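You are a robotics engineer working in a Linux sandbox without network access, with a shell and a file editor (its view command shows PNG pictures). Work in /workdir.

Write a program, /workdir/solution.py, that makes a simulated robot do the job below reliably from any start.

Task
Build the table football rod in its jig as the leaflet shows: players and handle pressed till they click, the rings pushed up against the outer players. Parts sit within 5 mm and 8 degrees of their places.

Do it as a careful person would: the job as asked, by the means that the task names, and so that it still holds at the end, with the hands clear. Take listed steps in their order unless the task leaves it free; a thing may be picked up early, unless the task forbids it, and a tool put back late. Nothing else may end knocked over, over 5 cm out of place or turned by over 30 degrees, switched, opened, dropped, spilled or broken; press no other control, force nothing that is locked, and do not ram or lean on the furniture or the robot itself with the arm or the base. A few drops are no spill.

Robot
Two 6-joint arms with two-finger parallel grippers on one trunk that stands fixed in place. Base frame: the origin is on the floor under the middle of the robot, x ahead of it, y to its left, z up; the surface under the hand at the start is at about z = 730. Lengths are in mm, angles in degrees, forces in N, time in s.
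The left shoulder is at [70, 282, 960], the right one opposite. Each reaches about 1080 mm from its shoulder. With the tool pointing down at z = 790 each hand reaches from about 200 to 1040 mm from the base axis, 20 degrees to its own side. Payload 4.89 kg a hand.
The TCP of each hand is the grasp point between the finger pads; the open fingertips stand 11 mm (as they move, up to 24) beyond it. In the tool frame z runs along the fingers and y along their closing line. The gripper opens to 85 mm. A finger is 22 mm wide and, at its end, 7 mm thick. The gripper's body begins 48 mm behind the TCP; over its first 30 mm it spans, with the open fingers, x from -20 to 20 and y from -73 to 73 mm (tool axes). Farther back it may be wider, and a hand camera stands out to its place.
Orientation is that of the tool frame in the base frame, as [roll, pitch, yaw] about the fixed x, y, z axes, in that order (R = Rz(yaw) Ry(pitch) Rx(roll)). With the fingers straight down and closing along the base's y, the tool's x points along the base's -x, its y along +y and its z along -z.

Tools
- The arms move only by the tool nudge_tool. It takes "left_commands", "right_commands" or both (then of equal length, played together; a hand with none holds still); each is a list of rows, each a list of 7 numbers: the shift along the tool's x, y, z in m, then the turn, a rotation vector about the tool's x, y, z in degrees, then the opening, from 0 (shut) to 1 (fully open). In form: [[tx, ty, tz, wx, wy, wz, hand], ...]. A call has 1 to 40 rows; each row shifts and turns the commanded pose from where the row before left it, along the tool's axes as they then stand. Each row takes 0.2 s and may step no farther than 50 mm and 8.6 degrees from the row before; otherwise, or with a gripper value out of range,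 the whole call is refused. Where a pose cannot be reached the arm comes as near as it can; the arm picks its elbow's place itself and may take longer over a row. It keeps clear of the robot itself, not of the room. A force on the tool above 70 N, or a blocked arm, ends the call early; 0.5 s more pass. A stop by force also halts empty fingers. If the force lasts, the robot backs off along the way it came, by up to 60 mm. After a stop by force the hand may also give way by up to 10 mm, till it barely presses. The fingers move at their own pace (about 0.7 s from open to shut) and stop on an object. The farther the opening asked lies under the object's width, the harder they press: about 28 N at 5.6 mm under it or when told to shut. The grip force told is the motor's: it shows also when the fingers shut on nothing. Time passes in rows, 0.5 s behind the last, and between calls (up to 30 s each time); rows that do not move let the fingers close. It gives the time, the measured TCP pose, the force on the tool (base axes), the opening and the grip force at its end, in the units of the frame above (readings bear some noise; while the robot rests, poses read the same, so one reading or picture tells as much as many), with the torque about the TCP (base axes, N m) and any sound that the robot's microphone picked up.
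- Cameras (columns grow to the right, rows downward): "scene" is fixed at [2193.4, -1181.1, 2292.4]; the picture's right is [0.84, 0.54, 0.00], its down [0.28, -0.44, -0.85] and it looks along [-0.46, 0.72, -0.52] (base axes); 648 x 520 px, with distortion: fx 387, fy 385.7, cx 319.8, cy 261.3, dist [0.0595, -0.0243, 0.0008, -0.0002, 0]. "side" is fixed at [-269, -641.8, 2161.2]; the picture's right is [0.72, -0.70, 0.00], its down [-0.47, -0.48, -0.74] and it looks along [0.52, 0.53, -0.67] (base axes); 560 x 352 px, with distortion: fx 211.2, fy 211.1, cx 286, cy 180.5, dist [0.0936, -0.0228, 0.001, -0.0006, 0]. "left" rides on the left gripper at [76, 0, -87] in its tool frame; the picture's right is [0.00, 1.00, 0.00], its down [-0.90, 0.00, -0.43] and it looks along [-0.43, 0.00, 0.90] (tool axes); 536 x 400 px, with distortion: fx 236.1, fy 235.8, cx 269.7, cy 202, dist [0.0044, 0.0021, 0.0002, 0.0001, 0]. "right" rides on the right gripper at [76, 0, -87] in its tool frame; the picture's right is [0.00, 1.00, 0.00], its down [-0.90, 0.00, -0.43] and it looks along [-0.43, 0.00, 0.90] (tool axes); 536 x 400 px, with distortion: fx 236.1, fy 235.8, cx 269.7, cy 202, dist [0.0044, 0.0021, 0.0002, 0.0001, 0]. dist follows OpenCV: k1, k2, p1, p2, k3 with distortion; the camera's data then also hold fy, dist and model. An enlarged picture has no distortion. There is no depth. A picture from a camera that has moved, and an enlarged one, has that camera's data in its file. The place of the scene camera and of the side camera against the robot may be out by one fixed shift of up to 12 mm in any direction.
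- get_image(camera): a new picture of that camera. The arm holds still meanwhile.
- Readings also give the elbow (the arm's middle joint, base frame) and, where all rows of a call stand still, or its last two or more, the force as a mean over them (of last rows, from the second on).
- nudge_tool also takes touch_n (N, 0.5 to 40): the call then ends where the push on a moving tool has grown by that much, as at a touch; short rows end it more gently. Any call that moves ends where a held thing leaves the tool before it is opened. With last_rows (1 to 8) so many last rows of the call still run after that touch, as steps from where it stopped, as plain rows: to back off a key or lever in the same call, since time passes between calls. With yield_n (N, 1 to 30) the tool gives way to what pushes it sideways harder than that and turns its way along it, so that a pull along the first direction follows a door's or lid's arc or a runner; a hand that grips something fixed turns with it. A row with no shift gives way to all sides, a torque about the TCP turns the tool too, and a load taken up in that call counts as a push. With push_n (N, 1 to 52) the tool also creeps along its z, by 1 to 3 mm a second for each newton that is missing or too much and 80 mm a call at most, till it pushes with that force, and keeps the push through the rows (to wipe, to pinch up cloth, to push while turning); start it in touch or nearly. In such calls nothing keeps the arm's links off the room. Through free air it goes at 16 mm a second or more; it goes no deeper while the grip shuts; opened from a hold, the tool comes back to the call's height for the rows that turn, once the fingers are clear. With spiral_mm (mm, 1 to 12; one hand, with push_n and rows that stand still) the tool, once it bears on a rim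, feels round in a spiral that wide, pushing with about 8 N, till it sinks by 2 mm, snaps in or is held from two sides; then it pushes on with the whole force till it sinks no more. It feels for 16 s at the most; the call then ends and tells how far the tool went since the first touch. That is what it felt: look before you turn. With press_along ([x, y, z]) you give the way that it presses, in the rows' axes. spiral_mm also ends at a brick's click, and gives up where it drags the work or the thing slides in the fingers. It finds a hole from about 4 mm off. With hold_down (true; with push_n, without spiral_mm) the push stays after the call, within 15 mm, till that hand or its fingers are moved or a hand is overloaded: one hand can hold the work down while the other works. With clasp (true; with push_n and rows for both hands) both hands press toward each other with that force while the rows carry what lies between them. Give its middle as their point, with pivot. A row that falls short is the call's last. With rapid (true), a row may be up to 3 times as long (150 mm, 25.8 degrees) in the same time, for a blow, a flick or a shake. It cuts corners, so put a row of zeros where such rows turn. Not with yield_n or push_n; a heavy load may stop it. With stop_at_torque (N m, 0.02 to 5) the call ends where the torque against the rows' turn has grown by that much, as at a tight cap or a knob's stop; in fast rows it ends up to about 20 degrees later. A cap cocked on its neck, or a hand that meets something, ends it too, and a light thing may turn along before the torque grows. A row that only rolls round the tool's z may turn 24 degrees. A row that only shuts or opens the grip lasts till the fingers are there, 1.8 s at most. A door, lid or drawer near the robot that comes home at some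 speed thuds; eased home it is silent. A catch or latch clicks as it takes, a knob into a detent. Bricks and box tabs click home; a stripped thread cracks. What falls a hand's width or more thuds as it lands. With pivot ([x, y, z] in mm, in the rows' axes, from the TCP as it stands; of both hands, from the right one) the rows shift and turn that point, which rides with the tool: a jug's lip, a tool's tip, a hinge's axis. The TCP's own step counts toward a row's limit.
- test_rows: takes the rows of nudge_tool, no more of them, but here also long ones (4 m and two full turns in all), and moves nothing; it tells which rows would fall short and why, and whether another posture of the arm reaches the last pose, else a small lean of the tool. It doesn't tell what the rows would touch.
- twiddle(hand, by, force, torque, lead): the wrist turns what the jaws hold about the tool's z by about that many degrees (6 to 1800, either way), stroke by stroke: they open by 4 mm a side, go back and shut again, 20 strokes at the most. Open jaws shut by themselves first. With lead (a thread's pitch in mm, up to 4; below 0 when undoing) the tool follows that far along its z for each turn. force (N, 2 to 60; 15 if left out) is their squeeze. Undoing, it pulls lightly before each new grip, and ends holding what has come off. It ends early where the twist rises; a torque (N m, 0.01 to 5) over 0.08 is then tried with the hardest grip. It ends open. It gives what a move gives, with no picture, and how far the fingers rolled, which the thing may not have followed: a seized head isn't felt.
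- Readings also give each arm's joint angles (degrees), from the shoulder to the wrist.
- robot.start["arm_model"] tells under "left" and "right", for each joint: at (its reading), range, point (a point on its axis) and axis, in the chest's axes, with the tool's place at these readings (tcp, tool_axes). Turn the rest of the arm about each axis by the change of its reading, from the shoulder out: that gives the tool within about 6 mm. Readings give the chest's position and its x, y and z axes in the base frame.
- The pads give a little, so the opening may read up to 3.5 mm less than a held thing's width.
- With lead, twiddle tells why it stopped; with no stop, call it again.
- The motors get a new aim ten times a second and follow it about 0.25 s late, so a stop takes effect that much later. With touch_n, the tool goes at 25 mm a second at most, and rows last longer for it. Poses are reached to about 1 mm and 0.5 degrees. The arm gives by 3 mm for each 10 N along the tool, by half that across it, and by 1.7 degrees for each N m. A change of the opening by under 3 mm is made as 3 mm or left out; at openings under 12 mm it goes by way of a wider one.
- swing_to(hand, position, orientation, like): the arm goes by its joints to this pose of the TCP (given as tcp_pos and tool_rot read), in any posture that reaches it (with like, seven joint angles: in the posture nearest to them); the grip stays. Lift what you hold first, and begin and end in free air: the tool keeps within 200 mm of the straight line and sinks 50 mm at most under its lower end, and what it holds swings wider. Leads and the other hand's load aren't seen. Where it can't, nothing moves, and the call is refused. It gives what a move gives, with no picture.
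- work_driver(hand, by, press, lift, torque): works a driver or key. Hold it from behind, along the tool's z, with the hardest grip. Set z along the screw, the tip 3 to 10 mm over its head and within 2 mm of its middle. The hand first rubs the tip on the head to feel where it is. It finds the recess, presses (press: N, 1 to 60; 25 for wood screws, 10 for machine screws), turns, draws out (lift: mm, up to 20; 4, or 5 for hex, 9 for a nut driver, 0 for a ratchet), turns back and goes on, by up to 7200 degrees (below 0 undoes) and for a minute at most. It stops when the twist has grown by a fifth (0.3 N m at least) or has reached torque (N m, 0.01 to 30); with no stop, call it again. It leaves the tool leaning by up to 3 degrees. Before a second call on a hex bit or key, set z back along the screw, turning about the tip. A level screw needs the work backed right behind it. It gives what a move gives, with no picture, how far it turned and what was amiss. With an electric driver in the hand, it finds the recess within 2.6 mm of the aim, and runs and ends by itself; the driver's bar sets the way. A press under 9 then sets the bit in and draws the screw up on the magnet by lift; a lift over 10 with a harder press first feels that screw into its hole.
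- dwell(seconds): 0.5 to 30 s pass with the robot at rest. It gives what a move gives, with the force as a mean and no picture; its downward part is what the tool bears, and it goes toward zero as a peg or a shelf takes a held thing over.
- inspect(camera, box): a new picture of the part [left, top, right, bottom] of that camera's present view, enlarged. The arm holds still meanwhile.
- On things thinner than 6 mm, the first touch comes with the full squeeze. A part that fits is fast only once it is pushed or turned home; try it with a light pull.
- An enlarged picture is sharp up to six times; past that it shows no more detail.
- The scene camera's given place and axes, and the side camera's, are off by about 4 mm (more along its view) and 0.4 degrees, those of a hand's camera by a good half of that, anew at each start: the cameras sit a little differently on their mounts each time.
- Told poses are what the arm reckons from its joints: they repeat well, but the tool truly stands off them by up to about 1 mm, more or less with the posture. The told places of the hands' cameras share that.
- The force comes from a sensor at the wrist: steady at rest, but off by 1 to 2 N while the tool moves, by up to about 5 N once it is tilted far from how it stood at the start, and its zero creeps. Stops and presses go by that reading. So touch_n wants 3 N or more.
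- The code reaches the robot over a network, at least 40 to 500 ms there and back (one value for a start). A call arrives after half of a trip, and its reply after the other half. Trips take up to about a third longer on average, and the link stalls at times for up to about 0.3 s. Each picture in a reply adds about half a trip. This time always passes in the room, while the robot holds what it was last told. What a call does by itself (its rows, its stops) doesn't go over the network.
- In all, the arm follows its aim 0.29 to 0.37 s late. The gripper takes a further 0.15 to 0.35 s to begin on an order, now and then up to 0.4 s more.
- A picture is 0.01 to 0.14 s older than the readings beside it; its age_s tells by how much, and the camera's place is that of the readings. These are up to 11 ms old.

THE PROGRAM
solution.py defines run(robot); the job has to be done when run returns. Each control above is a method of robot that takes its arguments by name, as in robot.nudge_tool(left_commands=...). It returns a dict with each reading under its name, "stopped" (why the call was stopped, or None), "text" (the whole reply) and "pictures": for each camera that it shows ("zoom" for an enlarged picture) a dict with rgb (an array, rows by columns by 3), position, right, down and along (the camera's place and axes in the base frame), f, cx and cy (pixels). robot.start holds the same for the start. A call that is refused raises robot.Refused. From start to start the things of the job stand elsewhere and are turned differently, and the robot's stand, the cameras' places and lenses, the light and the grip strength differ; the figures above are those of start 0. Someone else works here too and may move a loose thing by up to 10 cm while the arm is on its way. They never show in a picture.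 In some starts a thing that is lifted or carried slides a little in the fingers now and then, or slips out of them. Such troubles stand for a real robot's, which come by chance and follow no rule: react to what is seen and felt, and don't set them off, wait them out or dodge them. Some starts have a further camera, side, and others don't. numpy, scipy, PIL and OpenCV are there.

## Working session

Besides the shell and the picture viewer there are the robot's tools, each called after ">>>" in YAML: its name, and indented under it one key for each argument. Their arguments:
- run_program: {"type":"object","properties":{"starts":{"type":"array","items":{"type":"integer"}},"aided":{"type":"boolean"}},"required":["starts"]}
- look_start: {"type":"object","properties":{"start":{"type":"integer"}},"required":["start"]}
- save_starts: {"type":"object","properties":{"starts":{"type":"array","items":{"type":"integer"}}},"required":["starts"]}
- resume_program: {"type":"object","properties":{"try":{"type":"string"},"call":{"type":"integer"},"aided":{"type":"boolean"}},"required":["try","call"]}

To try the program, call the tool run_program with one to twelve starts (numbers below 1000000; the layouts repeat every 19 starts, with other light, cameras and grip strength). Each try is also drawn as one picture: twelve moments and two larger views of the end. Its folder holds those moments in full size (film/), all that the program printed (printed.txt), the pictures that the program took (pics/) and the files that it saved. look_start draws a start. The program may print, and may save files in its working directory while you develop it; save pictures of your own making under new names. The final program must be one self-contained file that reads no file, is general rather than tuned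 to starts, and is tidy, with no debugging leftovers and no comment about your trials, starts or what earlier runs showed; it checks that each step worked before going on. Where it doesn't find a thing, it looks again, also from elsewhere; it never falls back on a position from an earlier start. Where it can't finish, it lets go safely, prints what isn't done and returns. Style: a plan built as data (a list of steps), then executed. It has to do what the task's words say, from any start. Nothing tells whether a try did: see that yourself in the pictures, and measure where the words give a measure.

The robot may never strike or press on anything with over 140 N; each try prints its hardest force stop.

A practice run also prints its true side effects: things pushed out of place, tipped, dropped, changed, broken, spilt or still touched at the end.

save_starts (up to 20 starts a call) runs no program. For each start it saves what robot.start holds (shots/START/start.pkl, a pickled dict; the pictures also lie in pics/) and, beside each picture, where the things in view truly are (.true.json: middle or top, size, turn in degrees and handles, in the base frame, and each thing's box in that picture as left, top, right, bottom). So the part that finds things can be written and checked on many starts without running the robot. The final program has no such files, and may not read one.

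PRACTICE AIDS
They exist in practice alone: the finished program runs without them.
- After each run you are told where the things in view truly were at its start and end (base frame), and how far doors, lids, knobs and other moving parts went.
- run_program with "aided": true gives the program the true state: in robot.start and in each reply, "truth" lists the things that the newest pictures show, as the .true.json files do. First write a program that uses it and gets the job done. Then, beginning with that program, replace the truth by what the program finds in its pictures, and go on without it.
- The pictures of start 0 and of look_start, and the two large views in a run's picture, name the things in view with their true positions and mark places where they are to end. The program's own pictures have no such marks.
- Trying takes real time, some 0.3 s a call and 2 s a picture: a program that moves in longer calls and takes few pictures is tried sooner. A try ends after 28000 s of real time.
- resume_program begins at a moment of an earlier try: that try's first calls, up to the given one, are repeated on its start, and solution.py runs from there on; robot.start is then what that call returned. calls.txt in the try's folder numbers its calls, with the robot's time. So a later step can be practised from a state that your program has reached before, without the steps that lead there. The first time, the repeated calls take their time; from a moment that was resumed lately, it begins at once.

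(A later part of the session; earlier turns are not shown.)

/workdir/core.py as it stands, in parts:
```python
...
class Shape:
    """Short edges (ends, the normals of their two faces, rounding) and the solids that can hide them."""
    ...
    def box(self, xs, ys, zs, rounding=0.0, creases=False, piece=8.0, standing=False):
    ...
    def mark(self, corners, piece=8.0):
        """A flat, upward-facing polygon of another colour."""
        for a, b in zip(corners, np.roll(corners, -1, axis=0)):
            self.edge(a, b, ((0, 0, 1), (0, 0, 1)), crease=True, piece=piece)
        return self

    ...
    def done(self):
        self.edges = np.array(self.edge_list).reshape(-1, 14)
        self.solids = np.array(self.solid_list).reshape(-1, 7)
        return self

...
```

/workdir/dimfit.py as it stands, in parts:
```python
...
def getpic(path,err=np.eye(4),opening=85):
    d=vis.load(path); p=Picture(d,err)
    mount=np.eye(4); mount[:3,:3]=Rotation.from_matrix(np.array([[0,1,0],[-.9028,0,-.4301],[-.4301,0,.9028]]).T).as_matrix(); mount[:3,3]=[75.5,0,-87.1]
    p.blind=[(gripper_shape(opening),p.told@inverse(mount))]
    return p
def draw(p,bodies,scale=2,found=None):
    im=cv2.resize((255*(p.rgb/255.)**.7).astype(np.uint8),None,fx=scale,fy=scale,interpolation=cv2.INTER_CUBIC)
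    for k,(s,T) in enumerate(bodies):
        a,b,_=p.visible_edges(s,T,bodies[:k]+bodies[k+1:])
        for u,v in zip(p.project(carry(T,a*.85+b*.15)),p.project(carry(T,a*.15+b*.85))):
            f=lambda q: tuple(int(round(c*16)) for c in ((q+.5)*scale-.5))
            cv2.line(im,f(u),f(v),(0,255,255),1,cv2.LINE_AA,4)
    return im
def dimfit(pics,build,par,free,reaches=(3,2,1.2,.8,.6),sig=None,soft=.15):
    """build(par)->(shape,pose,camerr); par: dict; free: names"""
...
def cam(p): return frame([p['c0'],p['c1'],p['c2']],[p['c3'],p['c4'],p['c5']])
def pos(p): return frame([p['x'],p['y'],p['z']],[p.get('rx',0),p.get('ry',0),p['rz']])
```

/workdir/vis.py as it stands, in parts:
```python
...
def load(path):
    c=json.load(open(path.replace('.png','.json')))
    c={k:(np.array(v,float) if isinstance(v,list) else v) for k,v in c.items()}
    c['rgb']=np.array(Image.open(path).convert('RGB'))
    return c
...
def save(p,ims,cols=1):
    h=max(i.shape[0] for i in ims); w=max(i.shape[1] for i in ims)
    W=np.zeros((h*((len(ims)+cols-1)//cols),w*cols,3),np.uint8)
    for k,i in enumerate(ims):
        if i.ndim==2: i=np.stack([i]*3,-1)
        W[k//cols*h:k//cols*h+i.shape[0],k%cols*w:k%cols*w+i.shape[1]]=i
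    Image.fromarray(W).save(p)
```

View /workdir/v/a.png

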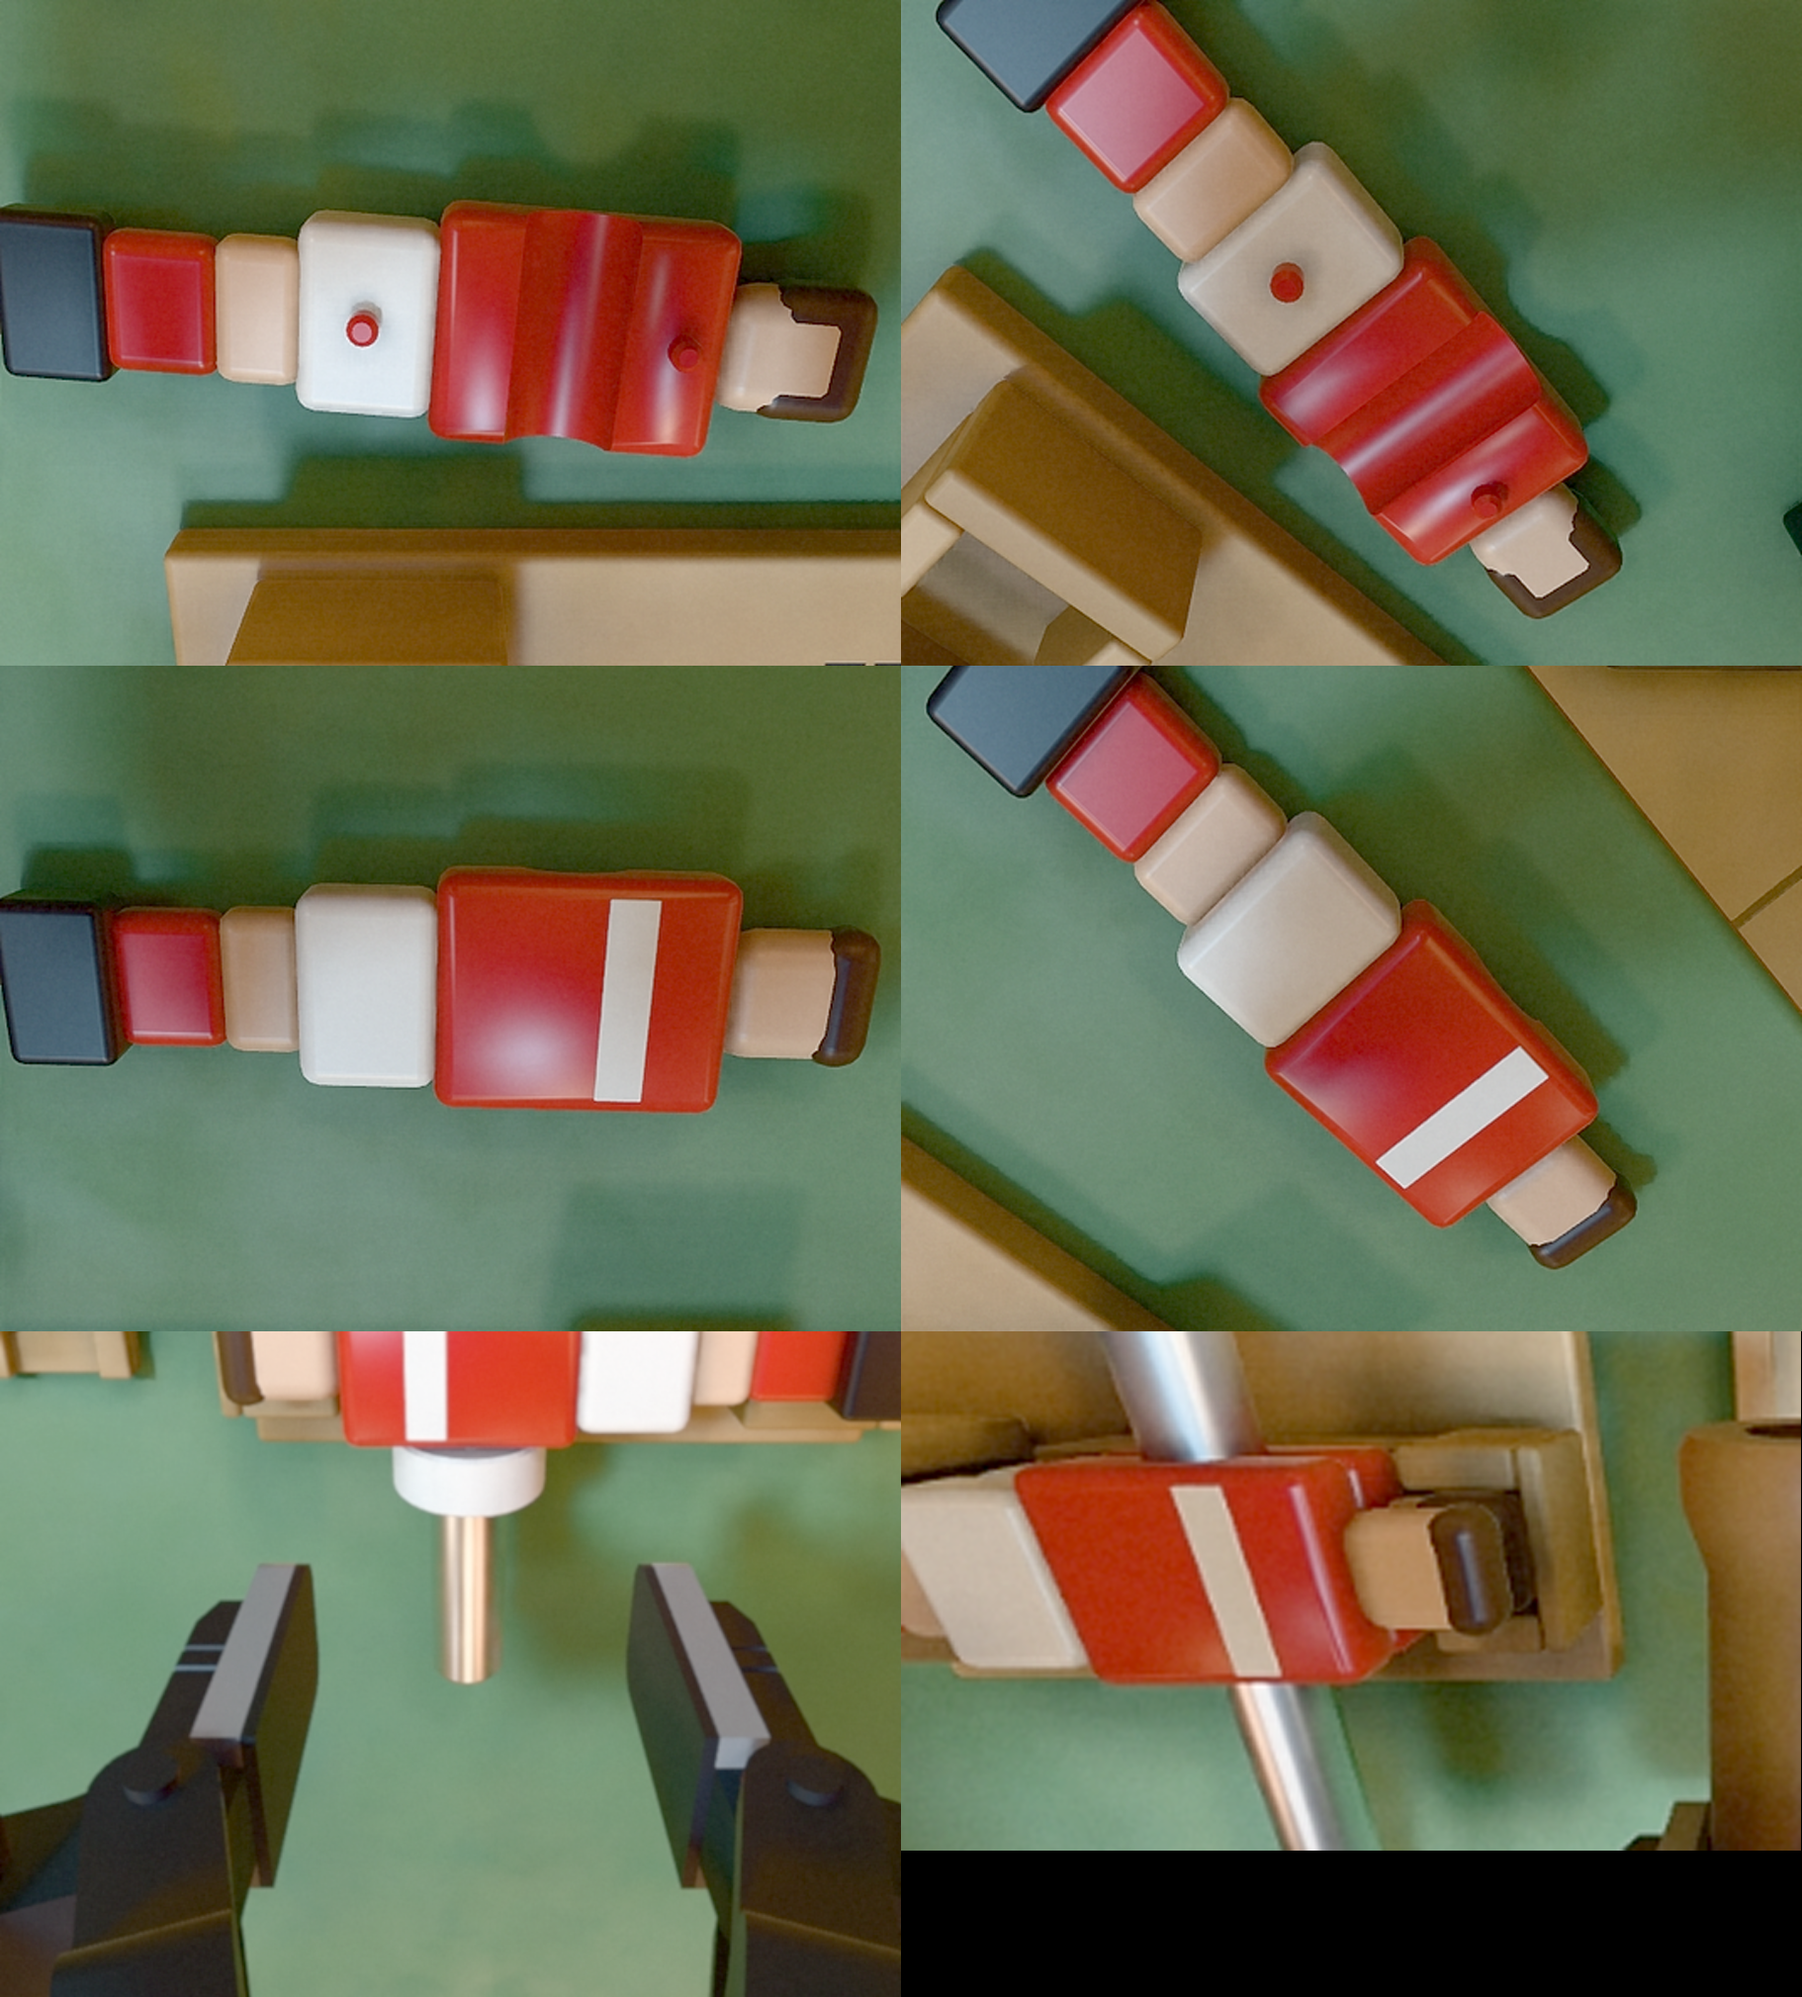

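```bash
cd /workdir; cat > fitshell.py <<'EOF'
from dimfit import *
import pickle
P='runs/013_start1/pics/'
jp=pickle.load(open('jigpar.pkl','rb')); C={k:jp[k] for k in jp if k[0]=='c'}
def pp(ns): return [getpic(P+'%03d_zoom.png'%n) for n in ns]
ims=[]
for ns,x,y,yaw,front in (([73,78,83,88,93],343.75,-220.9,85.45,0),([98,103,109,114,118],306.87,-75.9,89,1)):
    pics=pp(ns)
    def build(p):
        s=Shape(); xs=[p['x%d'%i] for i in range(7)]
        for i in range(6):
            s.box((xs[i],xs[i+1]),(-p['w%d'%i],p['w%d'%i]),(0,p['h%d'%i]) if front else (14-p['h%d'%i],14),p['r%d'%i] ,piece=100)
        an=np.arange(8)*np.pi/4
        if front: s.mark(np.array([[p['sa'],-p['sw'],p['sz']],[p['sb'],-p['sw'],p['sz']],[p['sb'],p['sw'],p['sz']],[p['sa'],p['sw'],p['sz']]]),piece=11)
        return s.done(),pos(p),cam(p)
    par=dict(C,x=x,y=y,z=729.6,rz=yaw,sa=24,sb=31,sw=14.6,sz=14.1)
    for i,v in enumerate([-64,-48,-32,-20,0,43,64]): par['x%d'%i]=v
    for i,(v,h) in enumerate(zip([12,10,10.3,14,17,9.5],[14,9,9,13,14,10])): par['w%d'%i]=v; par['h%d'%i]=h; par['r%d'%i]=2
    par=dimfit(pics,build,par,['x','y','z','rz'],(1.5,1))
    par=dimfit(pics,build,par,['y' ,'x','z','rz']+[k+str(i) for k in('x','w','h','r') for i in range(6) if k+str(i) not in('x4','h4')]+['x6']+(['sa','sb','sw','sz'] if front else []),(1,.7,.5,.4),{'r%d'%i:.5 for i in range(6)})
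    s,T,E=build(par); ims.extend(draw(p,[(s,T)],1) for p in pics[:4])
vis.save('v/a.png',ims,4)
EOF
python3 fitshell.py
```

```text
n 111 median |r| 0.187 x=343.78(0.06) y=-220.83(0.07) z=729.20(0.21) rz=85.42(0.10)
  per view [0.15, 0.11, 0.1, 0.22, 0.27]
n 114 median |r| 0.096 y=-220.94(0.13) x=343.74(0.06) z=729.26(0.25) rz=85.43(0.09) x0=-64.00(3.00) x1=-47.52(0.23) x2=-31.81(0.18) x3=-19.83(0.20) x5=42.51(0.23) w0=12.04(0.18) w1=9.86(0.14) w2=10.35(0.13) w3=13.85(0.14) w4=16.81(0.12) w5=9.48(0.19) h0=14.30(2.56) h1=8.60(1.63) h2=8.51(1.14) h3=13.38(1.35) h5=7.58(1.54) r0=1.99(0.48) r1=1.99(0.39) r2=1.99(0.36) r3=2.05(0.38) r4=2.05(0.39) r5=1.94(0.47) x6=64.00(0.35)
  per view [0.05, 0.1, 0.08, 0.29, 0.1]
n 153 median |r| 0.145 x=306.96(0.05) y=-75.78(0.05) z=729.09(0.17) rz=88.98(0.09)
  per view [0.12, 0.13, 0.1, 0.17, 0.18]
n 155 median |r| 0.07 y=-75.76(0.12) x=306.88(0.05) z=729.14(0.38) rz=88.93(0.09) x0=-64.00(3.00) x1=-47.37(0.20) x2=-31.69(0.17) x3=-19.96(0.20) x5=42.74(0.17) w0=12.00(0.18) w1=9.84(0.12) w2=10.36(0.13) w3=13.85(0.12) w4=16.84(0.12) w5=9.05(0.21) h0=13.08(0.90) h1=9.70(0.71) h2=9.32(0.68) h3=14.13(0.63) h5=9.78(0.81) r0=1.95(0.46) r1=2.04(0.41) r2=2.06(0.35) r3=2.17(0.38) r4=2.25(0.39) r5=1.96(0.43) x6=65.11(0.43) sa=23.83(0.17) sb=30.96(0.16) sw=14.55(0.11) sz=14.16(0.45)
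  per view [0.05, 0.04, 0.09, 0.26, 0.07]
```

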